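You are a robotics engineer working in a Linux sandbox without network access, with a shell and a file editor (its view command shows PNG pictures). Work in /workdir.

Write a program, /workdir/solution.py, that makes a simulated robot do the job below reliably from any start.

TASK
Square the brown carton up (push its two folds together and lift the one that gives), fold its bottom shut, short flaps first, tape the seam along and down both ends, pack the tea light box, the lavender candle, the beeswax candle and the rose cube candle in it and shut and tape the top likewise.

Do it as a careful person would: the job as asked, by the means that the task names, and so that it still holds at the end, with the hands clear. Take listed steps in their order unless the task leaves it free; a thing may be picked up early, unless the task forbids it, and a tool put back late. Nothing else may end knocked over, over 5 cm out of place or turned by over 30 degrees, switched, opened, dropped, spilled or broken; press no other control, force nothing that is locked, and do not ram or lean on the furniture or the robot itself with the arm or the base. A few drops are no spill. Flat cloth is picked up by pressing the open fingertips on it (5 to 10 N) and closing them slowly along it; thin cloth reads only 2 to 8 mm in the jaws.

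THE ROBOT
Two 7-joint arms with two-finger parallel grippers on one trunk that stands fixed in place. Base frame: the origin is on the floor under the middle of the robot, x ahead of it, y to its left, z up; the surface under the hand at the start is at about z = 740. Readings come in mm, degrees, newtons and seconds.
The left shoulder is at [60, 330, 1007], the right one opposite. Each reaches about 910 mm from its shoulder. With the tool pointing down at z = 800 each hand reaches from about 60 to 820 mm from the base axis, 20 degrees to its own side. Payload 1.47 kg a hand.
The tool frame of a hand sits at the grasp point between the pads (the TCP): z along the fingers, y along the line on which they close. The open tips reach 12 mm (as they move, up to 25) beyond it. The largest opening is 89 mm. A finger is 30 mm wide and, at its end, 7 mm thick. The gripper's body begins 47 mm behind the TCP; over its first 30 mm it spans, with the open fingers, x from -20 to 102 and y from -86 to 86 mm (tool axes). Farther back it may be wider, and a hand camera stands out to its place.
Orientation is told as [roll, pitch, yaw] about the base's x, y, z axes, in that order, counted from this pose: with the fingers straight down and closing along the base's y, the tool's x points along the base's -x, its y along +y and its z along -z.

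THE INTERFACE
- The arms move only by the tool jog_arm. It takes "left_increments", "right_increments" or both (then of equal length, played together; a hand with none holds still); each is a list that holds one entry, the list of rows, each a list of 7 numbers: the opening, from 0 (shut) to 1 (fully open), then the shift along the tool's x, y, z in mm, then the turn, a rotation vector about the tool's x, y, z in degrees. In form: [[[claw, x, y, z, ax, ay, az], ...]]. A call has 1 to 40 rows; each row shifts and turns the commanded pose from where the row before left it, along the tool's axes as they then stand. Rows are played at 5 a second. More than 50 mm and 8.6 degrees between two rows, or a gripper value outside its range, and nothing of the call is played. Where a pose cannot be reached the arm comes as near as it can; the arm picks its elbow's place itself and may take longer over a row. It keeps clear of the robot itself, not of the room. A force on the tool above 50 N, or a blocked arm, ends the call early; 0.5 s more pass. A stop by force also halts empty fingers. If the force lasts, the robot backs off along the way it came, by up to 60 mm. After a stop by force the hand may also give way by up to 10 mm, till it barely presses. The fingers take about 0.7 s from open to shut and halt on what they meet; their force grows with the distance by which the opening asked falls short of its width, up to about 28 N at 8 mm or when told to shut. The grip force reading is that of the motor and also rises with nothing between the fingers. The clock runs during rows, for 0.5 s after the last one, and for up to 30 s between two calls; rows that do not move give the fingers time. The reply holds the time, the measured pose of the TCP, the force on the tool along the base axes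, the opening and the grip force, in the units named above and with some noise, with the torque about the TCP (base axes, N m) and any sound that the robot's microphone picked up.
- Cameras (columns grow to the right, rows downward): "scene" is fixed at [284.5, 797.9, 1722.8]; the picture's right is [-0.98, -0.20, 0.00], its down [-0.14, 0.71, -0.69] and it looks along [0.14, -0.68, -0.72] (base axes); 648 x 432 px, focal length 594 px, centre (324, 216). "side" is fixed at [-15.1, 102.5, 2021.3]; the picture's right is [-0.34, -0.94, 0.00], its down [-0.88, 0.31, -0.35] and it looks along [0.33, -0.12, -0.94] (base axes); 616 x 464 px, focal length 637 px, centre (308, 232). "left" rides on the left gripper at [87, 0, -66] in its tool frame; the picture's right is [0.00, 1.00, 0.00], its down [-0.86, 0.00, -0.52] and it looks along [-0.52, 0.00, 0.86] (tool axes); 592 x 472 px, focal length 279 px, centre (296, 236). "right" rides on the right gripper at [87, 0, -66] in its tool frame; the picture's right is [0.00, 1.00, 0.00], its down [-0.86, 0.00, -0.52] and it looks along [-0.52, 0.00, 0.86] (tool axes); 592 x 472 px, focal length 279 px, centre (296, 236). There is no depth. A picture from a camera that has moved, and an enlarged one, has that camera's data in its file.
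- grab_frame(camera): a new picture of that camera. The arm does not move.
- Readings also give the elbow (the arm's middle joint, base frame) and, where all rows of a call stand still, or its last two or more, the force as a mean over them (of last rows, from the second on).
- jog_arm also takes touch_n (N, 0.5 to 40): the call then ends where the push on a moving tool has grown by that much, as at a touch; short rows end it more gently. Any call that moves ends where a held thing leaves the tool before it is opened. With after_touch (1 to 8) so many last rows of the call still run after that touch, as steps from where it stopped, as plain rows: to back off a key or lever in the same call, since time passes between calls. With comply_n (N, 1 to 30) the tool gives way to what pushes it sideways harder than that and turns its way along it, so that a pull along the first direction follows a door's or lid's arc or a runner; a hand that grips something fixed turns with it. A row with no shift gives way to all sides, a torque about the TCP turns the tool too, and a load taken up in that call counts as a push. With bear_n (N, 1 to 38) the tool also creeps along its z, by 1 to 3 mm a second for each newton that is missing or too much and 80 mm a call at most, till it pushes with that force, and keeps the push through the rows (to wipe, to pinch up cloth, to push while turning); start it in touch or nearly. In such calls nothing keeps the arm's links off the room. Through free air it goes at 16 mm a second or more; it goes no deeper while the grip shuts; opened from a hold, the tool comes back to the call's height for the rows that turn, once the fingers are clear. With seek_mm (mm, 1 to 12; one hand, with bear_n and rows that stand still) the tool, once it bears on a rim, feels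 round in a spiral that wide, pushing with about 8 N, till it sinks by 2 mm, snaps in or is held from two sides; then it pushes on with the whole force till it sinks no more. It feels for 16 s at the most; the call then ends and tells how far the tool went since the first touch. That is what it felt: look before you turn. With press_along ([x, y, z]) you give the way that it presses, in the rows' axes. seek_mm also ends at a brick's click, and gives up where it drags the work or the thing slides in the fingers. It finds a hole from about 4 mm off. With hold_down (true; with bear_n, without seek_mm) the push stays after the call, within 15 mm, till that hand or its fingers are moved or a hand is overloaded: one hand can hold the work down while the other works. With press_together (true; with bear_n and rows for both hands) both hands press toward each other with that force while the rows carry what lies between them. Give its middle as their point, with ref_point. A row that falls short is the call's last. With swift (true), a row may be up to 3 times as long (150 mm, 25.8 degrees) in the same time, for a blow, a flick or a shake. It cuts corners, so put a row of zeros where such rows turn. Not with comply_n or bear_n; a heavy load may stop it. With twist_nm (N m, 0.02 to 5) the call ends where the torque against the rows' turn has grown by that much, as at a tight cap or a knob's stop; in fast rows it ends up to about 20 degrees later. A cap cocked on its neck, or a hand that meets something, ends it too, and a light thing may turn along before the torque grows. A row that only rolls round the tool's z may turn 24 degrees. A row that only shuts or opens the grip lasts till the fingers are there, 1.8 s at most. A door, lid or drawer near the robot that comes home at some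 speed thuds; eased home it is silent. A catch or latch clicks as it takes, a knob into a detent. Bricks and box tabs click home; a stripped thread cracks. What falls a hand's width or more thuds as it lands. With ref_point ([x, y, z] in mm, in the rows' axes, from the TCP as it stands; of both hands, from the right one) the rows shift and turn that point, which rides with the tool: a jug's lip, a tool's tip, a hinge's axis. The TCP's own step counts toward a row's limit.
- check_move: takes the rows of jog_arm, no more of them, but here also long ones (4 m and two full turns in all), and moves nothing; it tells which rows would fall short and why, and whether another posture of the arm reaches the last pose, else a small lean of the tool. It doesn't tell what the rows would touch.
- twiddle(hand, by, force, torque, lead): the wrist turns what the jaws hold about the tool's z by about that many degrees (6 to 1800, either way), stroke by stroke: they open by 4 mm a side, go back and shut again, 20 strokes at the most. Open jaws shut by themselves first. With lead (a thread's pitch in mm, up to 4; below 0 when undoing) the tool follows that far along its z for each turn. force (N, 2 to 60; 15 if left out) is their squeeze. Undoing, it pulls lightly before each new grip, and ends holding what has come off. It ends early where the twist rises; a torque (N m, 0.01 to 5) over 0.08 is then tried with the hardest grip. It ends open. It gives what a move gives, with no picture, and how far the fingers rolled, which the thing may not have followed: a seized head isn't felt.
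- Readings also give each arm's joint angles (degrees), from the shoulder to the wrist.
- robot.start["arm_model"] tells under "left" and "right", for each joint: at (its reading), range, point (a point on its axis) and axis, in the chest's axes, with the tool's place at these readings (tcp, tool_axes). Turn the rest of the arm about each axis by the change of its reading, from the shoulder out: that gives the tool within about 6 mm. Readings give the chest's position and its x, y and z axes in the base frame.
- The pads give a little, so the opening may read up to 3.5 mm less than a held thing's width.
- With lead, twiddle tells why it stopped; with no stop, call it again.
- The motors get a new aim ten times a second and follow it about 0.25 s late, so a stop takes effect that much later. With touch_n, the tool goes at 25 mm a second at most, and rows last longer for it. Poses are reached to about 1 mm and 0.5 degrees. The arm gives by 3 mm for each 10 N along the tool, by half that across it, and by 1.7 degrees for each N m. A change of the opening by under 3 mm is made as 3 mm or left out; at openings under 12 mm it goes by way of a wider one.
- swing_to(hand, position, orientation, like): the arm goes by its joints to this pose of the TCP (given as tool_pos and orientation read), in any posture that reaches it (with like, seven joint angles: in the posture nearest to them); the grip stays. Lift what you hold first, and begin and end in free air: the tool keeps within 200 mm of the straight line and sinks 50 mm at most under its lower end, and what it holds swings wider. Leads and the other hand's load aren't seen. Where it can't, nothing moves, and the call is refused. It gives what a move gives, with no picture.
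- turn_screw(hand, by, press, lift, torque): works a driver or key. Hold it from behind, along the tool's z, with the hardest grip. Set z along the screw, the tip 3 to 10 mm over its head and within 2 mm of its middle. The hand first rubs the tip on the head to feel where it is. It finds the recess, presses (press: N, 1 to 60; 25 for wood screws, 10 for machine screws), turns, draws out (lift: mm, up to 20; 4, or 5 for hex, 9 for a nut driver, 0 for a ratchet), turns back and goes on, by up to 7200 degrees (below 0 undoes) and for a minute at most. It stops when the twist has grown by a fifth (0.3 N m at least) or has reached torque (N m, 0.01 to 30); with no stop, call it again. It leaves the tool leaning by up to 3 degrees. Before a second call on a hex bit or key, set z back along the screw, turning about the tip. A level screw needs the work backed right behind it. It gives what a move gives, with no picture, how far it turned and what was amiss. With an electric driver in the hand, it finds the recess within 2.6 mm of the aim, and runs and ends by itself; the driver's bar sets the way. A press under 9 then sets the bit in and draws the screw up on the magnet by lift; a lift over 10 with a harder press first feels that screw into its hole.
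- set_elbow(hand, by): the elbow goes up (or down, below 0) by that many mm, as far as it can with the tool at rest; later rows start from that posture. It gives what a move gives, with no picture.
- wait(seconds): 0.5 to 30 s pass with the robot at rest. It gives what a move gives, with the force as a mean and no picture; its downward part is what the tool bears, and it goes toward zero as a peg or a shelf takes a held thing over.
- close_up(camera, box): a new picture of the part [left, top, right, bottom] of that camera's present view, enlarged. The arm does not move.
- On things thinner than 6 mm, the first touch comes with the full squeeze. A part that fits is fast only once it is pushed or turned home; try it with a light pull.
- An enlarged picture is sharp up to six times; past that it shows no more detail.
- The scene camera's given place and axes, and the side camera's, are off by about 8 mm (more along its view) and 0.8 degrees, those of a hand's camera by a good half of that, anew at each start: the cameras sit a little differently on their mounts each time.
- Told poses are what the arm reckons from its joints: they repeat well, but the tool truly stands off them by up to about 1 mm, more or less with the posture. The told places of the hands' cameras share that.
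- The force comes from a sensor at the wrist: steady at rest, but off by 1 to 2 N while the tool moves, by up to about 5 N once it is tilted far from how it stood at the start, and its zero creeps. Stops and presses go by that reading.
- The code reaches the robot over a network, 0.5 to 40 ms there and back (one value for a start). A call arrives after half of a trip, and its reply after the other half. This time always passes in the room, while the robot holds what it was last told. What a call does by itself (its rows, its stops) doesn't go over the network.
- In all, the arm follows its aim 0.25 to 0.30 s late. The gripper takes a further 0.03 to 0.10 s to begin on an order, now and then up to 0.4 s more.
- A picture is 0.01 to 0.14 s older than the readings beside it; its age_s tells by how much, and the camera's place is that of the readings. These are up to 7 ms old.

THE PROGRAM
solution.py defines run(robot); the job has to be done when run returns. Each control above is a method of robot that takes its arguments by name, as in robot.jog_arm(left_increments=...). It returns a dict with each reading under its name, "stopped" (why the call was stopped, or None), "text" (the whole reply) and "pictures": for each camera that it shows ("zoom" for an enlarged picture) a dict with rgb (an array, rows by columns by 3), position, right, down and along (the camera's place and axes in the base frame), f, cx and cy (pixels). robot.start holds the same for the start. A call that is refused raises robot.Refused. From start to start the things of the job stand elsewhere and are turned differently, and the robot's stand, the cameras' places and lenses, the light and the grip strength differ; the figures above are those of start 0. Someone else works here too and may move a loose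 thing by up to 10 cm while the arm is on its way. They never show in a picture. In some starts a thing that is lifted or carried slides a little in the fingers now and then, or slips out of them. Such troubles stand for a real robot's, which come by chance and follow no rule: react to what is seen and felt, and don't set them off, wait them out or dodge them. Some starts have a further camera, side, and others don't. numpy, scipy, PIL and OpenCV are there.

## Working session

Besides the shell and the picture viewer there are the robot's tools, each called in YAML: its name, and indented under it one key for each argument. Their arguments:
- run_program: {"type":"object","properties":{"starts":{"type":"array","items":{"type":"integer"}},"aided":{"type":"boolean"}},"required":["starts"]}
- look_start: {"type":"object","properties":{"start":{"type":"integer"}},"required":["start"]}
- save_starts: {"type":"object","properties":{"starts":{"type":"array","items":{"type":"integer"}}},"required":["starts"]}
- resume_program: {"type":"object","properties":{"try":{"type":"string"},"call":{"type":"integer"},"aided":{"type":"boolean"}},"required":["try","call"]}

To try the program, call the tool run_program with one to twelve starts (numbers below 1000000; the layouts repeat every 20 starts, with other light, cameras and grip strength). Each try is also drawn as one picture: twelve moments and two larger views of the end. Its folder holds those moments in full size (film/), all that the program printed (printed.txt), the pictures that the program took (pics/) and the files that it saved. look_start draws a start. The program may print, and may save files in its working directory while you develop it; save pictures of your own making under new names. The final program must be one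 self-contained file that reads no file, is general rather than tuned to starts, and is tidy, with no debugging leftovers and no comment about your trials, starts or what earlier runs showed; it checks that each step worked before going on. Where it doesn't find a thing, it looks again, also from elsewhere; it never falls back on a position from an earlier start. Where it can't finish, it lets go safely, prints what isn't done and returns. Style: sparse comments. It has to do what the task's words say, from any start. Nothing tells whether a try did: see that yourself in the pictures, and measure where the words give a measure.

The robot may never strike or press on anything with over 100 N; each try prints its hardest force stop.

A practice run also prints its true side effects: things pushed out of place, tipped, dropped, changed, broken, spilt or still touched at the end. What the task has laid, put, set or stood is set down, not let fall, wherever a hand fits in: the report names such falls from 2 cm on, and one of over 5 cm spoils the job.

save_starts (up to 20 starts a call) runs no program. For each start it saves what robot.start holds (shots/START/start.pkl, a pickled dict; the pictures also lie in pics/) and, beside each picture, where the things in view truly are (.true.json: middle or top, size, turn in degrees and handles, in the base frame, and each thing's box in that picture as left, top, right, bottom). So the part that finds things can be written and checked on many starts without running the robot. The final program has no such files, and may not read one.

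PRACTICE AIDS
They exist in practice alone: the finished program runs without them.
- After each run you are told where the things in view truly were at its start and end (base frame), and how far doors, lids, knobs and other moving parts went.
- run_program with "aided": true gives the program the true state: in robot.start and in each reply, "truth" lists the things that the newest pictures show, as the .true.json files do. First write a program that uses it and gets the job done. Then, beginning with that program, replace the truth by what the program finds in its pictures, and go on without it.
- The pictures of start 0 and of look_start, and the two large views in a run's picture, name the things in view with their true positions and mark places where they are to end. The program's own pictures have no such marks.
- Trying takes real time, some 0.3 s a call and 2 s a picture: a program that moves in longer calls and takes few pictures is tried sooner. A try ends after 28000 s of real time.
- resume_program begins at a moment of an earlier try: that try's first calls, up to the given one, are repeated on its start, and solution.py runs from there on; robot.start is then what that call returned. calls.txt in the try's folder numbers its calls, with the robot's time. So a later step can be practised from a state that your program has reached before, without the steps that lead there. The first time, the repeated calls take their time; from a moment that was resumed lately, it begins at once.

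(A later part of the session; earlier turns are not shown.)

```bash
cd /workdir && cat src/10_core.py src/20_things.py
```

```text
"""Set up a flat carton, tape its bottom, pack four goods into it and tape its top."""
import copy
import functools
import itertools
import re

import cv2
import numpy as np
from scipy import ndimage
from scipy.optimize import least_squares
from scipy.spatial.distance import cdist
from scipy.spatial.transform import Rotation

X, Y, Z = np.eye(3)
DOWN = np.diag([-1.0, 1.0, -1.0])
HANDS = ("left", "right")
SIDE = {"left": 1.0, "right": -1.0}
SHOULDER = {hand: np.array([60, 330 * SIDE[hand], 1007]) for hand in HANDS}
SPAN = 89.0
TABLE = 740.0
HOME = {hand: (np.array([470, 330 * SIDE[hand], TABLE + 290]), np.diag([1.0, -1.0, -1.0])) for hand in HANDS}


class Trouble(Exception):
    """A step did not work out."""


class OutOfReach(Trouble):
    pass


# ---------------------------------------------------------------- geometry

def vec(*values):
    return np.array(values, float)


def unit(v):
    return np.asarray(v, float) / np.linalg.norm(v)


def sin(degrees):
    return np.sin(np.radians(degrees))


def cos(degrees):
    return np.cos(np.radians(degrees))


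def heading(v):
    return float(np.degrees(np.arctan2(v[1], v[0])))


def wrap(degrees, period=360.0):
    return (degrees + period / 2) % period - period / 2


def turn(axis, degrees):
    x, y, z = unit(axis)
    k = np.array([[0, -z, y], [z, 0, -x], [-y, x, 0]])
    return np.eye(3) + sin(degrees) * k + (1 - cos(degrees)) * k @ k


def rotvec(R):
    return Rotation.from_matrix(R).as_rotvec(degrees=True)


def from_rotvec(v):
    return Rotation.from_rotvec(v, degrees=True).as_matrix()


def tool_axes(z, x):
    z = unit(z)
    x = unit(x - z * (z @ x))
    return np.column_stack([x, np.cross(z, x), z])


def leaning(x, toward, tilt):
    """Tool axes of a hand that points down, its wrist leaning toward a level direction."""
    return tool_axes(-Z * cos(tilt) - toward * sin(tilt), x)


def level(degrees):
    return vec(cos(degrees), sin(degrees), 0)


def tip(opening):
    """How far the fingertips reach beyond the TCP."""
    return np.sqrt(55 ** 2 - (opening / 2 - 9) ** 2) - 30


def against(point, normal, R, opening):
    """Pose and opening that set the fingertips on a surface."""
    stand_off = 15 * abs(normal @ R[:, 0]) + (opening / 2 + 7) * abs(normal @ R[:, 1])
    return point + normal * stand_off - R[:, 2] * tip(opening), R, opening


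def reach(hand, points):
    """Level distance from the hand's shoulder."""
    return np.linalg.norm((points - SHOULDER[hand])[..., :2], axis=-1)


def lean_and_yaw(R):
    axis = np.cross(-Z, R[:, 2])
    lean = axis * np.degrees(np.arctan2(np.linalg.norm(axis), -R[2, 2])) / max(np.linalg.norm(axis), 1e-9)
    return lean, heading(from_rotvec(-lean) @ R[:, 0])


class Chain:
    """Kinematics of one arm, for many postures at once."""

    def __init__(self, model, chest):
        self.at = np.array(model["at"])
        self.low, self.high = np.array(model["range"], float).T
        self.low[3] = 25.0
        self.points = np.array(model["point"]) + chest
        self.axes = np.array([unit(a) for a in model["axis"]])
        self.skews = [np.cross(np.eye(3), axis) for axis in self.axes]
        self.tcp = np.array(model["tcp"]) + chest
        self.tool = Rotation.from_matrix(np.array(model["tool_axes"]).T).as_matrix()

    def forward(self, Q):
        R, t = np.tile(np.eye(3), (len(Q), 1, 1)), np.zeros((len(Q), 3))
        points, axes = [], []
        for point, axis, k, angle in zip(self.points, self.axes, self.skews, (Q - self.at).T[..., None, None]):
            points.append(R @ point + t)
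            axes.append(R @ axis)
            R = R @ (np.eye(3) + sin(angle) * k + (1 - cos(angle)) * (k @ k))
            t = points[-1] - R @ point
        return R @ self.tcp + t, R @ self.tool, np.stack(points, 1), np.stack(axes, 1)

    def solve(self, p, R, Q, steps):
        """The postures nearest to Q that reach the pose, and how much play each of them has."""
        for _ in range(steps):
            here, turned, points, axes = self.forward(Q)
            error = np.c_[(p - here) / 300, Rotation.from_matrix(R @ turned.transpose(0, 2, 1)).as_rotvec()]
            J = np.concatenate([np.cross(axes, here[:, None] - points) / 300, axes], 2)
            metric = J.transpose(0, 2, 1) @ J + 1e-4 * np.eye(6)
            step = np.degrees(J @ np.linalg.solve(metric, error[..., None]))[..., 0]
            Q = np.clip(Q + step * 25 / np.maximum(np.abs(step).max(1, keepdims=True), 25), self.low, self.high)
        shoulder, elbow, wrist = points[:, 1], points[:, 3], points[:, 5]
        play = np.c_[Q - self.low, self.high - Q, (np.linalg.norm(wrist - shoulder, axis=1) - 222) / 2,
                     (elbow[:, 2] - shoulder[:, 2] + 30) / 4, (wrist[:, 2] - TABLE - 100) / 2, 0.6 * np.abs(Q[:, 5]),
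                     200 * np.sqrt(np.linalg.eigvalsh(metric)[:, 0]) - 20].min(1)
        return Q, np.where(np.linalg.norm(error, axis=1) < 5e-3, play, -50.0)

    def postures(self, p, R):
        seeds = np.random.default_rng(0).uniform(self.low, self.high, (240, 7)) * vec(0.6, 0.5, 0.4, 1, 0.8, 0.5, 0.7)
        Q, play = self.solve(p, R, seeds, 35)
        return Q[(play > 10) & (np.abs(Q[:, 2]) < 95) & (Q[:, 5] > 0)]

    def rehearse(self, Q, rows):
        """The least play along these rows, from each posture."""
        least = np.full(len(Q), 30.0)
        for p, R, _ in rows:
            live = np.flatnonzero(least > -20)
            if len(live):
                after, play = self.solve(p, R, Q[live], 3)
                least[live] = np.min([least[live], play, 60 - 2 * np.abs(after - Q[live]).max(1)], 0)
                Q[live] = after
        return least


# ---------------------------------------------------------------- motion

class Path:
    """Rows for one hand, as absolute poses and openings."""

    def __init__(self, hand, p, R, grip):
        self.hand, self.p, self.R, self.grip = hand, p, R, grip
        self.rows = []

    def row(self, p=None, R=None, opening=None):
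        self.p = self.p if p is None else np.array(p, float)
        self.R = self.R if R is None else R
        self.grip = self.grip if opening is None else float(np.clip(opening / SPAN, 0, 1))
        self.rows.append((self.p, self.R, self.grip))
        return self

    def count(self, p, R, speed):
        angle = np.linalg.norm(rotvec(self.R.T @ R))
        return int(max(1, np.ceil(5 * np.linalg.norm(p - self.p) / speed), np.ceil(angle / 8)))

    def to(self, p=None, R=None, opening=None, speed=200.0, rows=None):
        p0, R0 = self.p, self.R
        p = p0 if p is None else np.array(p, float)
        R = R0 if R is None else R
        n = max(rows or 1, self.count(p, R, speed))
        v = rotvec(R0.T @ R)
        for f in np.arange(1, n + 1) / n:
            self.row(p0 + f * (p - p0), R0 @ from_rotvec(f * v), opening)
        return self

    def by(self, shift, **options):
        return self.to(self.p + shift, **options)

    def over(self, p, R, opening=None, floor=None, speed=220.0):
        """Travel no lower than floor(pose), turning the way that keeps the wrist off its stop."""
        p0, shoulder = self.p, SHOULDER[self.hand]
        (lean0, yaw0), (lean1, yaw1) = lean_and_yaw(self.R), lean_and_yaw(R)
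        middles = [heading(q - shoulder) + 40 * SIDE[self.hand] for q in (p0, p)]
        yaw0, yaw1 = (middle + wrap(yaw - middle) for middle, yaw in zip(middles, (yaw0, yaw1)))
        angle = abs(yaw1 - yaw0) + np.linalg.norm(lean1 - lean0)
        n = int(max(5 * np.linalg.norm(p - p0) / speed, angle / 8)) + 1
        for f in np.linspace(0, 1, n + 1):
            q = p0 + f * (p - p0)
            axes = from_rotvec(lean0 + f * (lean1 - lean0)) @ tool_axes(-Z, level(yaw0 + f * (yaw1 - yaw0)))
            q[2] = max(q[2], floor(q, axes))
            self.to(q, axes, opening if f else None, speed)
        return self.to(p, speed=speed)

    def rest(self, rows, opening=None):
        for _ in range(rows):
            self.row(opening=opening)
        return self


class Body:
    """The robot, with the poses last commanded to its hands."""

    def __init__(self, robot):
        self.robot = robot
        self.last, self.heard = robot.start, []
        chest = np.array(self.last["chest position"])
        self.chain = {h: Chain(self.last["arm_model"][h], chest) for h in HANDS}
        self.at_home = {h: self.chain[h].postures(*HOME[h]) for h in HANDS}
        self.zero = {h: np.zeros(3) for h in HANDS}
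        self.aim = {h: self.pose(h) for h in HANDS}
        self.grip = {h: min(1.0, self.opening(h) / SPAN) for h in HANDS}

    def pose(self, hand):
        R = Rotation.from_euler("xyz", self.last[hand + "_orientation"], degrees=True).as_matrix()
        return np.array(self.last[hand + "_tool_pos"]), R @ DOWN

    def force(self, hand):
        return np.array(self.last[hand + "_wrist_force"]) - self.zero[hand]

    def opening(self, hand):
        return self.last[hand + "_opening"]

    def joints(self, hand):
        return np.array(self.last[hand + "_joint angles"])

    def take(self, reply):
        self.last = reply
        self.heard += re.findall(r"\w+", reply.get("heard") or "")

    def wait(self, seconds=0.5):
        self.take(self.robot.wait(seconds=seconds))

    def tare(self, *hands):
        """With these hands in free air: zero their force readings and take up their poses."""
        self.wait()
        for hand in hands:
            self.zero[hand] = np.array(self.last[hand + "_wrist_force"])
            self.aim[hand] = self.pose(hand)

    def unloaded(self, hand):
        p, R = self.pose(hand)
        return p - vec(0.5, 0.7, 0.4) * self.force(hand), R

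    def path(self, hand):
        return Path(hand, *self.aim[hand], self.grip[hand])

    def play(self, *paths, **options):
        """Play paths together; returns why they were cut short, or None."""
        total = max(len(path.rows) for path in paths)
        for path in paths:
            path.rest(total - len(path.rows))
        self.played = 0
        while self.played < total:
            increments = {}
            for path in paths:
                (p0, R0), rows = self.aim[path.hand], []
                for p, R, grip in path.rows[self.played:self.played + 40]:
                    rows.append([float(v) for v in (grip, *(R0.T @ (p - p0)), *rotvec(R0.T @ R))])
                    p0, R0, self.grip[path.hand] = p, R, grip
                self.aim[path.hand] = p0, R0
                increments[path.hand + "_increments"] = [rows]
            self.take(self.robot.jog_arm(**increments, **options))
            stopped = self.last["stopped"]
            row = re.search(r"row (\d+)", stopped or "")
            self.played += int(row.group(1)) if row else len(rows)
            if not stopped and any(self.astray(path.hand) for path in paths):
                self.wait()
                if any(self.astray(path.hand) for path in paths):
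                    stopped = "fell short"
                    note(f"SHORT {[(h, self.aim[h][0], self.unloaded(h)[0] - self.aim[h][0], rotvec(self.aim[h][1].T @ self.pose(h)[1]), self.joints(h), self.force(h)) for h in HANDS if self.astray(h)]} {self.played}/{total}".replace("array", ""))
            if stopped:
                self.wait()
                self.aim = {hand: self.unloaded(hand) for hand in HANDS}
                return stopped
        return None

    def push(self, *paths, **options):
        """Like play, for hands that grip nothing: a contact that ends is no reason to stop."""
        while True:
            stopped = self.play(*paths, **options)
            if not stopped or "left the tool" not in stopped:
                return stopped
            done = min(self.played, len(paths[0].rows) - 1)
            for path in paths:
                p, R, grip = path.rows[done]
                path.rows = self.path(path.hand).to(p, R, grip * SPAN, rows=3).rows + path.rows[done + 1:]

    def astray(self, hand):
        (p, R), (p0, R0) = self.unloaded(hand), self.aim[hand]
        load = np.linalg.norm(self.force(hand))
        return np.linalg.norm(p - p0) > 6 + 0.5 * load or np.linalg.norm(rotvec(R0.T @ R)) > 4 + 0.2 * load

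    def swing(self, hand, p, R, postures):
        """Go by the joints to a pose, in the first of these postures that the robot accepts."""
        angles = Rotation.from_matrix(R @ DOWN).as_euler("xyz", degrees=True)
        for like in postures[:8]:
            if np.abs(like - self.joints(hand)).max() < 3:
                return
            try:
                self.take(self.robot.swing_to(hand=hand, position=[float(v) for v in p],
                                              orientation=angles.tolist(), like=like.tolist()))
            except self.robot.Refused:
                continue
            self.tare(hand)
            return
        raise Trouble(f"the {hand} arm cannot change its posture")

    def glide(self, hand, posture):
        """Go straight through joint space, in short swings."""
        start = self.joints(hand)
        for q in np.linspace(start, posture, int(np.abs(posture - start).max() / 45) + 2)[1:]:
            p, R = self.chain[hand].forward(q[None])[:2]
            self.swing(hand, p[0], R[0], [q])

    def ease(self, path):
        """How much play the arm can have along a path from home, and the postures to begin in, best first."""
        now = self.joints(path.hand)
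        Q = np.vstack([now, self.at_home[path.hand]])
        play = self.chain[path.hand].rehearse(Q.copy(), path.rows)
        order = np.argsort(np.abs(Q - now).max(1) / 40 + np.abs(Q[:, [0, 2, 4]]).max(1) / 20 - np.minimum(play, 20))
        return play[order[0]], Q[order]

    def at_ease(self, path):
        now = self.joints(path.hand)
        return abs(now[2]) < 45 and self.chain[path.hand].rehearse(now[None], path.rows)[0] > 18

    def limber(self, paths, merits=(0,), least=0):
        """Of paths with falling merits, choose one that its arm follows well and take the posture for it; returns its index."""
        score, best = -np.inf, None
        for k, (merit, path) in enumerate(zip(merits, paths)):
            if score >= merit + 18:
                break
            play, postures = self.ease(path)
            if play >= least and merit + min(play, 18) > score:
                score, best = merit + min(play, 18), (k, path.hand, postures)
        if best is None:
            raise OutOfReach("out of the arms' reach")
        k, hand, postures = best
        note(f"limber {hand} [{int(score - merits[k])}] {k} {int(merits[k])} {postures[0].round()}", score - merits[k] < 14)
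        self.swing(hand, *HOME[hand], postures)
        return k

    def unwind(self, hand):
        Q = self.at_home[hand]
        self.swing(hand, *HOME[hand], Q[np.argsort(np.abs(Q[:, [0, 2, 4]]).max(1))])


# ---------------------------------------------------------------- things

CARD, LONG, SHORT, DEEP, FLAP = 3.5, 95.0, 65.0, 50.75, 65.3
GOODS = {"tea": (82, 42, 36), "rose": (43, 43, 34), "lavender": (57, 57, 38), "beeswax": (50, 50, 31)}
PERIOD = {"carton": 180, "gun": 360, "tea": 180, "rose": 90, "lavender": 0, "beeswax": 0}
HUB, ROLLER = vec(130, 27.7, 29), vec(235, -30, 29)
GUN_TILT = 30
GUN_GRIP = vec(48, 0, 29), leaning(X, -X, GUN_TILT)
GUN_BALLS = np.array([(-45, 0, 29, 22), (130, 29, 29, 62), (225, -20, 29, 38)], float)


def hand_balls(p, R, opening):
    """Middles and radii of balls that fill the hand."""
    y, end = opening / 2, tip(opening)
    finger = np.array([(8, y + 3, end - 6, 7), (-8, y + 3, end - 6, 7), (0, y + 6, end - 28, 15),
                       (0, y + 19, end - 58, 15), (0, 41 + 0.7 * y, end - 77, 15), (3, 24, -76, 30), (0, 14, -125, 39)])
    balls = np.vstack([finger, finger * vec(1, -1, 1, 1), (-33, 0, -104, 27), (91, 0, -84, 21), (60, 0, -115, 15),
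                       (0, 0, -190, 45), (0, 0, -260, 55)])
    return p + balls[:, :3] @ R.T, balls[:, 3]


class Solid:
    """A cuboid or, if round, a cylinder about its third axis."""

    def __init__(self, middle, size, axes=np.eye(3), round=False):
        self.middle, self.half, self.axes, self.round = vec(*middle), vec(*size) / 2, axes, round
        ring = [level(a) for a in range(0, 360, 15)] if round else [(1, 1, 0), (-1, 1, 0), (-1, -1, 0), (1, -1, 0)]
        low, high = (self.middle + (ring + side * Z) * self.half @ axes.T for side in (-1, 1))
        self.corners = np.vstack([low, high])
        self.edges = [*zip(low, np.roll(low, 1, 0)), *zip(high, np.roll(high, 1, 0)), *([] if round else zip(low, high))]

    def distance(self, points, dimensions=3):
        local = np.abs((points - self.middle) @ self.axes)
        if self.round:
            local[..., 0], local[..., 1] = np.hypot(local[..., 0], local[..., 1]), 0
        return np.linalg.norm(np.maximum(local - self.half, 0)[..., :dimensions], axis=-1)

    def blocks(self, eye, points):
        faces = np.array([level(a) for a in range(0, 360, 15 if self.round else 90)] + [Z, -Z])
        normals = faces / (self.half - 0.6) @ self.axes.T
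        near, far = normals @ (eye - self.middle) - 1, (points - self.middle) @ normals.T - 1
        crossing = near / (near - far + 1e-9)
        return np.where(near > far, crossing, 0).max(1) < np.where(near <= far, crossing, 1).min(1)

    def scatter(self, count, margin):
        points = np.random.default_rng(1).uniform(-1, 1, (count, 3))
        points = points[np.hypot(*points.T[:2]) < (1 if self.round else 2)]
        return self.middle + points * (self.half + margin) @ self.axes.T


class Thing:
    """Something on the table, made of solids in its own axes u, v, z."""

    def __init__(self, name, p, yaw):
        self.name, self.colour, self.period = name, name, PERIOD[name]
        self.place(p, yaw)

    def place(self, p, yaw):
        self.p, self.yaw, self.axes = vec(p[0], p[1], TABLE), float(yaw), turn(Z, yaw)
        self.u, self.v = self.axes.T[:2]
        return self

    def but(self, **changes):
        other = copy.copy(self)
        vars(other).update(changes)
        return other.place(other.p, other.yaw)

    def adopt(self, other):
        return self.place(other.p, self.yaw + self.twist(other))

    def twist(self, other):
        return wrap(other.yaw - self.yaw, self.period) if self.period else 0.0

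    def apart(self, other):
        return np.linalg.norm(other.p - self.p) + abs(self.twist(other)) * (0.5 if self.name in GOODS else 2)

    def solids(self):
        if self.name == "gun":
            return [Solid((7, 0, 29), (128, 20, 26)), Solid(HUB, (108, 108, 48), round=True),
                    Solid(HUB, (75, 75, 49), round=True), Solid(ROLLER, (24, 24, 50), round=True)]
        size = GOODS[self.name]
        return [Solid(Z * size[2] / 2, size, round=not self.period)]

    def coloured(self):
        """The parts that have the thing's own colour."""
        solids = self.solids()
        return [solids[0], Solid(HUB + Z * 23, (75, 75, 3), round=True)] if self.name == "gun" else solids

    def bulk(self):
        neck = Solid((170, -14, 29), (150, 40, 54), turn(Z, -12))
        return self.solids() + [neck] * (self.name == "gun")

    def at(self, u, v, z=0.0):
        return self.p + self.u * u + self.v * v + Z * z

    def local(self, points):
        return (points - self.p) @ self.axes

    def distance(self, points):
        return np.min([solid.distance(self.local(points)) for solid in self.bulk()], 0)

    def gap(self, points):
        """Level distance of points from the footprint."""
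        return np.min([solid.distance(self.local(points), 2) for solid in self.bulk()], 0)

    def zone_gap(self, points, *zones):
        """Level distance of points from rectangles (middle and size) in the thing's axes."""
        return np.min([Solid((u, v, 0), (*size, 0)).distance(self.local(points), 2) for u, v, *size in zones], 0)

    def outline(self):
        points = [np.linspace(a, b, int(np.linalg.norm(b - a) / 20) + 1, endpoint=False)
                  for solid in self.bulk() for a, b in solid.edges[:len(solid.corners) // 2]]
        return self.p + np.vstack(points) @ self.axes.T


class Carton(Thing):
    """At pitch 0 it lies with its bottom toward -v. Flap angles count inward, long and short flaps in turn."""

    def __init__(self, p, yaw):
        super().__init__("carton", p, yaw)
        self.shear, self.pitch, self.bottom, self.top = 2.0, 0, (0, 0, 0, 0), (0, 0, 0, 0)

    def solids(self):
        return carton_panels(self.shear, self.pitch, self.bottom, self.top)[:-1]

    def bulk(self):
        return carton_panels(self.shear, self.pitch, self.bottom, self.top)[-1:]

    def distance(self, points):
        return np.min([solid.distance(self.local(points)) for solid in self.solids()], 0)

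    def contains(self, thing):
        return self.pitch == -270 and (np.abs(self.local(thing.p))[:2] < (LONG, SHORT)).all()

    def waist(self):
        return self.solids()[1].middle[2]

    def rim(self):
        return self.waist() + DEEP

    def height(self):
        return 2 * self.bulk()[0].half[2]

    def upper_end(self):
        return "bottom" if self.pitch == -90 else "top"

    def upper_flaps(self):
        return getattr(self, self.upper_end())


@functools.lru_cache(256)
def carton_panels(shear, pitch, bottom, top):
    """Four walls, four bottom flaps, four top flaps and the cuboid round them all."""
    slant, pitch, panels = X * cos(shear) + Z * sin(shear), turn(X, pitch), []
    walls = [(-slant * SHORT, X), (X * LONG, slant), (slant * SHORT, -X), (-X * LONG, -slant)]
    for end, angles in ((0, (0, 0, 0, 0)), (-1, bottom), (1, top)):
        for (middle, along), angle, short in zip(walls, angles, (0, 1, 0, 1)):
            out, width, deep = np.cross(Y, along), 2 * (SHORT if short else LONG), DEEP - 4.2 * short
            up = Y * (end or 1) * cos(angle) - out * sin(angle)
            middle = middle + out * CARD / 2 + Y * end * deep + up * abs(end) * FLAP / 2
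            size = (width - 8 * short, FLAP, CARD) if end else (width, 2 * deep, CARD)
            panels.append((pitch @ middle, size, pitch @ np.column_stack([along, up, np.cross(along, up)])))
    low, high = (np.array([middle + side * np.abs(axes) @ size / 2 for middle, size, axes in panels]) for side in (-1, 1))
    low, high = low.min(0), high.max(0)
    panels.append(((low + high) / 2, high - low, np.eye(3)))
    return [Solid(middle - Z * low[2], size, axes) for middle, size, axes in panels]
```

```bash
cd /workdir && cat src/25_eyes.py
```

```text
# ---------------------------------------------------------------- seeing

# Redness, yellowness and lightness from log RGB. Light thrown back by the wood leaves the first unchanged.
TONES = np.array([(1, -1.35, 0.35), (0, 1, -1), (0.3, 0.5, 0.2)], np.float32).T
# Ranges of redness and yellowness, counted from the table's.
COLOURS = {"wood": (-0.04, 0.036, -0.14, 0.3), "carton": (0.038, 0.2, -0.36, 1.2), "roll": (0.05, 1.5, -0.75, 1.5),
           "gun": (0.52, 1.5, -0.75, 0.4), "tea": (-1.2, -0.2, -0.6, 0.3), "rose": (0.3, 0.72, -0.85, -0.25),
           "lavender": (0.25, 0.9, -1.6, -0.85), "beeswax": (-0.3, 0.0, 0.27, 1.3), "pale beeswax": (-0.3, 0.08, 0.06, 1.3)}
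CELL = 5.0
GRID = np.stack(np.meshgrid(np.arange(100, 1050, CELL), np.arange(-750, 550, CELL), TABLE, indexing="ij"), -1)[:, :, 0]


def blur(image, sigma):
    return cv2.GaussianBlur(image.astype(np.float32), (0, 0), sigma)


class View:
    """A picture from a hand's camera."""

    def __init__(self, hand, picture, balls):
        self.hand, self.f = hand, picture["f"]
        self.centre = vec(picture["cx"], picture["cy"]) - 0.5
        self.told = np.array(picture["position"]), np.column_stack([picture[k] for k in ("right", "down", "along")])
        self.tone = np.log(blur(picture["rgb"], 0.8) + 4) @ TONES
        self.correct(np.zeros(6), np.zeros(2))
        rows, columns = self.tone.shape[:2]
        rays = self.rays(np.stack(np.meshgrid(np.arange(2, columns, 4), np.arange(2, rows, 4)), -1))
        offsets, radii = balls[0] - self.eye, balls[1] + 6
        far = np.linalg.norm(offsets, axis=1) > radii + 12
        hidden = (rays @ offsets[far].T > np.sqrt((offsets[far] ** 2).sum(1) - radii[far] ** 2)).any(2)
        self.clear = cv2.resize(1 - hidden.astype(np.float32), (columns, rows))
        gx, gy = (cv2.Sobel(self.tone * np.float32([4, 1.5, 1]), -1, *d, scale=1 / 8) for d in ((1, 0), (0, 1)))
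        xx, xy, yy = ((a * b).sum(2) for a, b in ((gx, gx), (gx, gy), (gy, gy)))
        self.edges = np.dstack([xx - yy, 2 * xy]) * (self.clear / (xx + yy + 0.06 ** 2) ** 0.8)[..., None]

    def correct(self, mount, wood):
        p, axes = self.told
        self.eye, self.axes, self.wood = p + axes @ mount[:3], axes @ from_rotvec(mount[3:]), wood

    def rays(self, pixels):
        rays = (pixels - self.centre) / self.f @ self.axes.T[:2] + self.axes[:, 2]
        return rays / np.linalg.norm(rays, axis=-1, keepdims=True)

    def hits(self, pixels, height):
        rays = self.rays(pixels)
        return self.eye + rays * (TABLE + height - self.eye[2]) / rays[:, 2:]

    def project(self, points):
        local = (points - self.eye) @ self.axes
        return self.centre + self.f * local[..., :2] / np.maximum(local[..., 2:], 1)

    def sample(self, image, points):
        return cv2.remap(image, self.project(points).astype(np.float32), None, cv2.INTER_LINEAR)

    def mask(self, colour):
        red, yellow = np.moveaxis(blur(self.tone[..., :2], 1.0) - self.wood, 2, 0)
        a, b, c, d = COLOURS[colour]
        return (a < red) & (red < b) & (c < yellow) & (yellow < d)

    def shows(self, colour):
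        """+1 where the picture has this colour, -1 where it has another, 0 where a hand is in the way."""
        return np.where(self.mask(colour), self.clear, -self.clear)


def shared_features(views):
    """For pairs of pictures: the pixels of the features that both show, and which of them lie on bare wood."""
    plane = np.stack(np.meshgrid(np.arange(150, 850, 1.0), np.arange(-600, 350, 1.0), TABLE + 5), -1)[:, :, 0]
    finder, features = cv2.SIFT_create(1500, contrastThreshold=0.01), []
    for view in views:
        light = view.sample(view.tone[..., 2].copy(), plane)
        valid = cv2.erode((view.sample(view.clear, plane) > 0.99).astype(np.uint8), np.ones((15, 15)))
        keys, codes = finder.detectAndCompute(np.clip(128 + 150 * (light - blur(light, 12)), 0, 255).astype(np.uint8), valid)
        if len(keys) > 10:
            places = plane[0, 0] + np.array([(*key.pt, 0) for key in keys])
            features.append((view, places, codes, view.sample(blur(view.mask("wood"), 4), places[None])[0] > 0.9))
    for (a, places_a, codes_a, wood_a), (b, places_b, codes_b, wood_b) in itertools.combinations(features, 2):
        unlike = cdist(codes_a, codes_b) + 1e3 * (cdist(places_a, places_b) > 45)
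        best, two = unlike.argmin(1), np.partition(unlike, 1, axis=1)
        good = (two[:, 0] < 0.7 * two[:, 1]) & (two[:, 0] < 250)
        yield a, a.project(places_a[good]), b, b.project(places_b[best[good]]), wood_a[good] & wood_b[best[good]]


def camera_mounts(views):
    """How the cameras truly sit on their hands: so that shared features meet, those of the wood at the table's height."""
    pairs = []
    for a, pixels_a, b, pixels_b, wood in shared_features(views):
        parallax = b.hits(pixels_b, 0) - b.hits(pixels_b, 1) - a.hits(pixels_a, 0) + a.hits(pixels_a, 1)
        length = np.linalg.norm(parallax, axis=1, keepdims=True)
        across, along = np.cross(parallax, Z) / length, parallax / length / np.hypot(1, length * np.where(wood, 1, 30)[:, None])
        pairs.append((a, pixels_a, b, pixels_b, np.where(wood, 0, 9)[:, None], np.array([across, along])))

    def misses(x):
        for view in views:
            view.correct(x.reshape(2, 6)[HANDS.index(view.hand)], view.wood)
        gaps = [(ways * (a.hits(pixels_a, z) - b.hits(pixels_b, z))).sum(2).ravel() for a, pixels_a, b, pixels_b, z, ways in pairs]
        return np.concatenate(gaps + [x / spread])

    x, spread = np.zeros(12), np.repeat([6, 0.6, 6, 0.6], 3)
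    for scale in (5, 2, 0.7):
        x = least_squares(misses, x, loss="cauchy", f_scale=scale, x_scale=spread).x
    note(f"mount {x} {(np.abs(misses(x)) < 1).sum()}")
    return dict(zip(HANDS, x.reshape(2, 6)))


def patch_clues(thing, views):
    """Per view: points in and around the thing's outline, their weights and the picture to weigh."""
    solids, clues = thing.coloured(), []
    inner, outer = (np.vstack([solid.scatter(count // len(solids), margin) for solid in solids])
                    for count, margin in ((160, 0), (500, 16)))
    for view in views:
        eye = thing.local(view.eye)
        beside = outer[~np.any([solid.blocks(eye, eye + 3 * (outer - eye)) for solid in solids], 0)]
        weights = np.r_[np.full(len(inner), 0.5 / len(inner)), np.full(len(beside), -0.5 / max(len(beside), 1))]
        clues.append((view, np.vstack([inner, beside]), weights, blur(view.shows(thing.colour), 2)))
    return clues


def edge_clues(thing, views, sigma, only=slice(None)):
    """Per view: points on the thing's visible edges, their directions and the picture's edges."""
    solids, points, ways, clues = thing.solids(), [], [], []
    for a, b in (edge for solid in solids[only] for edge in solid.edges):
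        count = int(np.linalg.norm(b - a) / 6)
        points += [a + (b - a) * (k + 0.5) / count for k in range(count)]
        ways += [unit(b - a)] * count
    points, ways = np.array(points), np.array(ways)
    for view in views:
        eye = thing.local(view.eye)
        seen = ~np.any([solid.blocks(eye, points) for solid in solids], 0)
        here, ahead = (view.project(thing.p + q[seen] @ thing.axes.T) for q in (points, points + ways))
        dx, dy = (ahead - here).T
        weights = np.c_[dy * dy - dx * dx, -2 * dx * dy] / (dx * dx + dy * dy + 1e-3)[:, None]
        if seen.any():
            clues.append((view, points[seen], weights, blur(view.edges, sigma)))
    return clues


def search(thing, clues, reach, step, sweep, angle):
    """Move the thing to where the clues agree best; returns how well they do."""
    shifts = np.arange(-reach, reach + step / 2, step)
    shifts = np.stack(np.meshgrid(shifts, shifts, 0), -1).reshape(-1, 1, 3) + thing.p
    yaws = thing.yaw + (np.arange(-sweep, sweep + angle / 2, angle) if thing.period else np.zeros(1))
    scores = np.zeros((len(yaws), len(shifts)))
    for view, points, weights, image in clues:
        for k, yaw in enumerate(yaws):
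            scores[k] += view.sample(image, shifts + points @ turn(Z, yaw).T).reshape(len(shifts), -1) @ weights.ravel()
    k, i = np.unravel_index(scores.argmax(), scores.shape)
    thing.place(shifts[i, 0], yaws[k])
    return scores.max()


def likeness(thing, views):
    """From 0 to 1: how far the thing's colour fills its outline and ends there."""
    hits, seen = np.zeros((2, 2))
    for view, points, weights, image in patch_clues(thing, views):
        points = (thing.p + points @ thing.axes.T)[None]
        sides = np.array([weights > 0, weights < 0]) * weights
        hits += sides @ view.sample(image, points)[0]
        seen += np.abs(sides) @ view.sample(view.clear, points)[0]
    return np.mean(hits / np.maximum(seen, 0.35))


def vacated(thing, views):
    """Whether a picture shows bare wood where the thing should be."""
    return likeness(thing, views) < 0.3 and any(
        view.sample(view.shows("wood"), (thing.p + points[weights > 0] @ thing.axes.T)[None]).mean() > 0.3
        for view, points, weights, _ in patch_clues(thing, views))


def displaced(thing, view):
    """Whether the edges in a picture that shows only a part of the thing put it elsewhere."""
    clues = edge_clues(thing, [view], 2.5)
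    near, far = (search(thing.but(), clues, reach, 4, 3, 3) for reach in (8, 100))
    return far > 1.2 * near


def fit(thing, views, reach, sweep):
    """Fit the thing's pose to the pictures, first by colour, then by edges; returns its likeness."""
    if reach > 20:
        search(thing, patch_clues(thing, views), reach, 8, min(sweep, thing.period / 2), 6)
    search(thing, patch_clues(thing, views), 12, 3, 6, 2)
    search(thing, edge_clues(thing, views, 1.5), 6, 1.5, 8 if thing.name in GOODS else 3, 1)
    search(thing, edge_clues(thing, views, 0.6), 1.6, 0.4, 1, 0.25)
    return likeness(thing, views)


def sighting(thing, views):
    """The thing as these pictures show it near where it was, and its likeness. Wax looks pale against the light."""
    tries = [thing.but(colour=colour) for colour in COLOURS if colour.endswith(thing.name)]
    return max(((found, fit(found, views, 24, 12)) for found in tries), key=lambda pair: pair[1])


def plan_view(views, colour, height):
    """For each cell of the table: how many views show this colour there, and how many show the cell."""
    cells = GRID + Z * height
    seen = sum(view.sample(view.clear, cells) for view in views)
    return (sum(view.sample(view.shows(colour), cells) for view in views) + seen) / 2, seen


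def discover(thing, views):
    """Search the whole table for a thing; returns its likeness at the best place."""
    core = max(thing.bulk(), key=lambda solid: solid.half.prod())
    votes, seen = plan_view(views, thing.name, core.middle[2] + 0.8 * core.half[2])
    heat = blur(votes / (seen + 0.5), 0.6 * core.half[:2].min() / CELL)
    peaks = np.argwhere((heat == ndimage.maximum_filter(heat, 15)) & (heat > max(0.15, 0.5 * heat.max())))
    found = [(0.0, thing.p, thing.yaw)]
    for peak in sorted(map(tuple, peaks), key=lambda peak: -heat[peak])[:4]:
        near = best_views(views, GRID[peak])
        starts = [thing.but(p=GRID[peak] - turn(Z, yaw) @ core.middle, yaw=yaw)
                  for yaw in np.arange(-165, -164 + thing.period, 30)]
        best = max(starts, key=lambda start: search(start, patch_clues(start, near), 24, 8, 12, 6))
        found.append((fit(best, near, 24, 12), best.p, best.yaw))
    score, p, yaw = max(found, key=lambda entry: entry[0])
    thing.place(p, yaw)
    return score


def best_views(views, p):
    around = p + np.array([[level(a) * r for a in range(0, 360, 45) for r in (15, 50)]])
    return sorted(views, key=lambda view: -view.sample(view.clear, around).mean() ** 2 / np.linalg.norm(view.eye - p))[:4]


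def wood_tone(views):
    """The commonest warm tone in these pictures."""
    tones = np.vstack([view.tone[::3, ::3, :2][view.clear[::3, ::3] > 0.9] for view in views])
    counts, reds, yellows = np.histogram2d(*tones.T, bins=(60, 40), range=((-0.3, 0.3), (0.25, 1.05)))
    counts = blur(counts, 1.2)
    peaks = np.argwhere((counts == ndimage.maximum_filter(counts, 7)) & (counts > 0.2 * counts.max()))
    i, k = peaks[peaks[:, 1].argmax()]
    return np.median(tones[(np.abs(tones - (reds[i], yellows[k])) < (0.04, 0.1)).all(1)], 0)


def agreement(thing, clues):
    """How strong the pictures' edges are, on average, along the thing's."""
    total = sum((view.sample(image, (thing.p + points @ thing.axes.T)[None])[0] * weights).sum()
                for view, points, weights, image in clues)
    return total / (10 + sum(len(clue[1]) for clue in clues))


def measure_shear(box, views):
    tries = [box.but(shear=shear) for shear in box.shear + np.arange(-24, 25, 3.0) if shear > 0]
    best = max(tries, key=lambda other: search(other, edge_clues(other, views, 1.5), 10, 2, 1, 1))
    box.place(best.p, best.yaw).shear = best.shear


def measure_flaps(box, views, which, low, high):
    """Find the angles of these upper flaps; returns them."""
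    end = box.upper_end()
    for k in which:
        panel = k + (4 if end == "bottom" else 8)
        angles = getattr(box, end)
        tries = [box.but(**{end: (*angles[:k], angle, *angles[k + 1:])}) for angle in range(low, high, 2)]
        best = max(tries, key=lambda other: agreement(other, edge_clues(other, views, 1.0, slice(panel, panel + 1))))
        setattr(box, end, getattr(best, end))
    return [getattr(box, end)[k] for k in which]


def bare_seam(box, views):
    """How many millimetres of the upper seam and of its two ends show no tape."""
    top, across = box.rim() + CARD / 2, (-42, -13, 13, 42)
    places = [(u, top) for u in range(-90, 91, 6)] + [(u, top - d) for u in (-LONG - CARD, LONG + CARD) for d in range(10, 41, 6)]
    points = np.array([[box.at(u, v, z) for v in across] for u, z in places])
    contrast = np.zeros(len(points))
    for view in views:
        tones = view.sample(view.tone, points)[..., 1]
        eye, middles = box.local(view.eye), box.local(points[:, 1])
        seen = ~np.any([solid.blocks(eye, middles) for solid in box.solids()], 0) & (view.sample(view.clear, points).min(1) > 0.5)
        contrast = np.maximum(contrast, seen * (tones[:, 1:3].min(1) - tones[:, ::3].mean(1)))
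    note(f"seam {np.sort(contrast * 100).astype(int)[[0, 1, 2, 3, 8, 20]]}")
    return 6 * int((contrast < 0.12).sum())


def gun_grip(view, p, R, guess):
    """The hand's pose in the axes of the gun that it holds, from the rims of the hub and of the roll."""
    rays, radii = [], []
    for colour, radius in (("gun", 36.3), ("roll", 54.0)):
        mask = cv2.morphologyEx(view.mask(colour).astype(np.uint8), cv2.MORPH_OPEN, np.ones((5, 5)))
        rims = cv2.findContours(mask, cv2.RETR_EXTERNAL, cv2.CHAIN_APPROX_NONE)[0]
        if not rims or max(map(cv2.contourArea, rims)) < 0.2 * view.f ** 2:
            raise Trouble("the tape gun is not seen in the hand")
        rim = max(rims, key=cv2.contourArea)
        hull = cv2.convexHull(rim)
        rays += [view.rays(pixel) for pixel in rim[::4, 0].astype(float)
                 if pixel.min() > 3 and (colour == "roll" or cv2.pointPolygonTest(hull, pixel, True) < 2.5)]
        radii += [radius] * (len(rays) - len(radii))
    eye, rays, radii = (view.eye - p) @ R, np.array(rays) @ R, np.array(radii)

    def grip(x):
        return guess[0] + x[:3], turn(Y, x[3]) @ guess[1]

    def misses(x, used):
        at, axes = grip(x)
        start, ways = at + axes @ eye - HUB - Z * 24, rays @ axes.T
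        hits = start - ways * start[2] / np.minimum(ways[:, 2:], -0.05)
        return np.r_[((np.linalg.norm(hits, axis=1) - radii) * 70 / start[2])[used], x / (30, 3, 10, 6)]

    fits = [least_squares(misses, (0, 0, 0, tilt), loss="soft_l1", f_scale=0.5, args=(radii < 40,)).x for tilt in (0, -15, 15)]
    x = max(fits, key=lambda x: (np.abs(misses(x, radii > 0)) < 1).sum())
    on_rims = np.abs(misses(x, radii > 0)[:-4]) < 2.5
    x = least_squares(misses, x, loss="cauchy", f_scale=0.5, args=(on_rims,)).x
    if on_rims[radii < 40].mean() < 0.75:
        raise Trouble("the tape gun sits askew in the hand")
    note(f"gun grip {grip(x)[0]} {heading((-grip(x)[1][2, 2], grip(x)[1][0, 2])):.1f} {np.median(np.abs(misses(x, on_rims))):.2f} {on_rims[radii < 40].mean():.2f} {on_rims[radii > 40].sum()}")
    return grip(x)


class Table:
    """Distances, for each cell, to the table's edge, to other people's things and to the tall ones among them."""

    def __init__(self, views, things):
        votes, seen = plan_view(views, "wood", 0)
        free = ndimage.binary_opening((votes > 0.9) & (votes > 0.3 * seen), np.ones((3, 3)))
        own = np.min([thing.gap(GRID) for thing in things], 0) < 20
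        labels = ndimage.label(free | own)[0]
        cells = np.argwhere(free & (labels == np.bincount(labels[free]).argmax()))[:, ::-1].astype(np.int32)
        top = cv2.fillConvexPoly(np.zeros(free.shape, np.uint8), cv2.convexHull(cells), 1) > 0
        for view in views:
            above = GRID + (view.eye - GRID) * 42 / (view.eye[2] - TABLE)
            seen -= view.sample(view.clear, GRID) * (np.min([thing.distance(above) for thing in things], 0) < 12)
        clutter = ndimage.binary_opening(top & ~free & ~own & (seen > 0.9), np.ones((4, 4)))
        tall = np.maximum.accumulate(ndimage.binary_opening(top & ~free & ~own, np.ones((12, 30))) & (GRID[..., 0] > 500), 0)
        self.maps = {"edge": self.distances(~top), "clutter": self.distances(clutter), "tall": self.distances(tall)}

    @staticmethod
    def distances(mask):
        mask[-1] = True
        return CELL * (ndimage.distance_transform_edt(~mask) - ndimage.distance_transform_edt(mask))

    def gap(self, kind, points):
        cells = np.clip(np.rint((points - GRID[0, 0])[..., :2] / CELL).astype(int), 0, np.array(GRID.shape[:2]) - 1)
        return self.maps[kind][cells[..., 0], cells[..., 1]]

    def height(self, points, radii):
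        """How high balls may meet other people's things; a tall one is a board that leans back."""
        return np.clip(2.2 * (radii - self.gap("tall", points)), 60, 275)


class Eyes:
    def __init__(self, body):
        self.body = body
        self.mount = {hand: np.zeros(6) for hand in HANDS}
        self.wood = {hand: np.zeros(2) for hand in HANDS}

    def view(self, hand, reply=None):
        body = self.body
        picture = (reply or body.robot.grab_frame(camera=hand))["pictures"][hand]
        balls = zip(*[hand_balls(*body.pose(h), body.opening(h)) for h in HANDS])
        view = View(hand, picture, [np.concatenate(part) for part in balls])
        view.correct(self.mount[hand], self.wood[hand])
        return view

    def calibrate(self, views):
        self.wood = {hand: wood_tone([view for view in views if view.hand == hand]) for hand in HANDS}
        for view in views:
            view.wood = self.wood[view.hand]
        self.mount = camera_mounts(views)
        for view in views:
            view.correct(self.mount[view.hand], view.wood)
```

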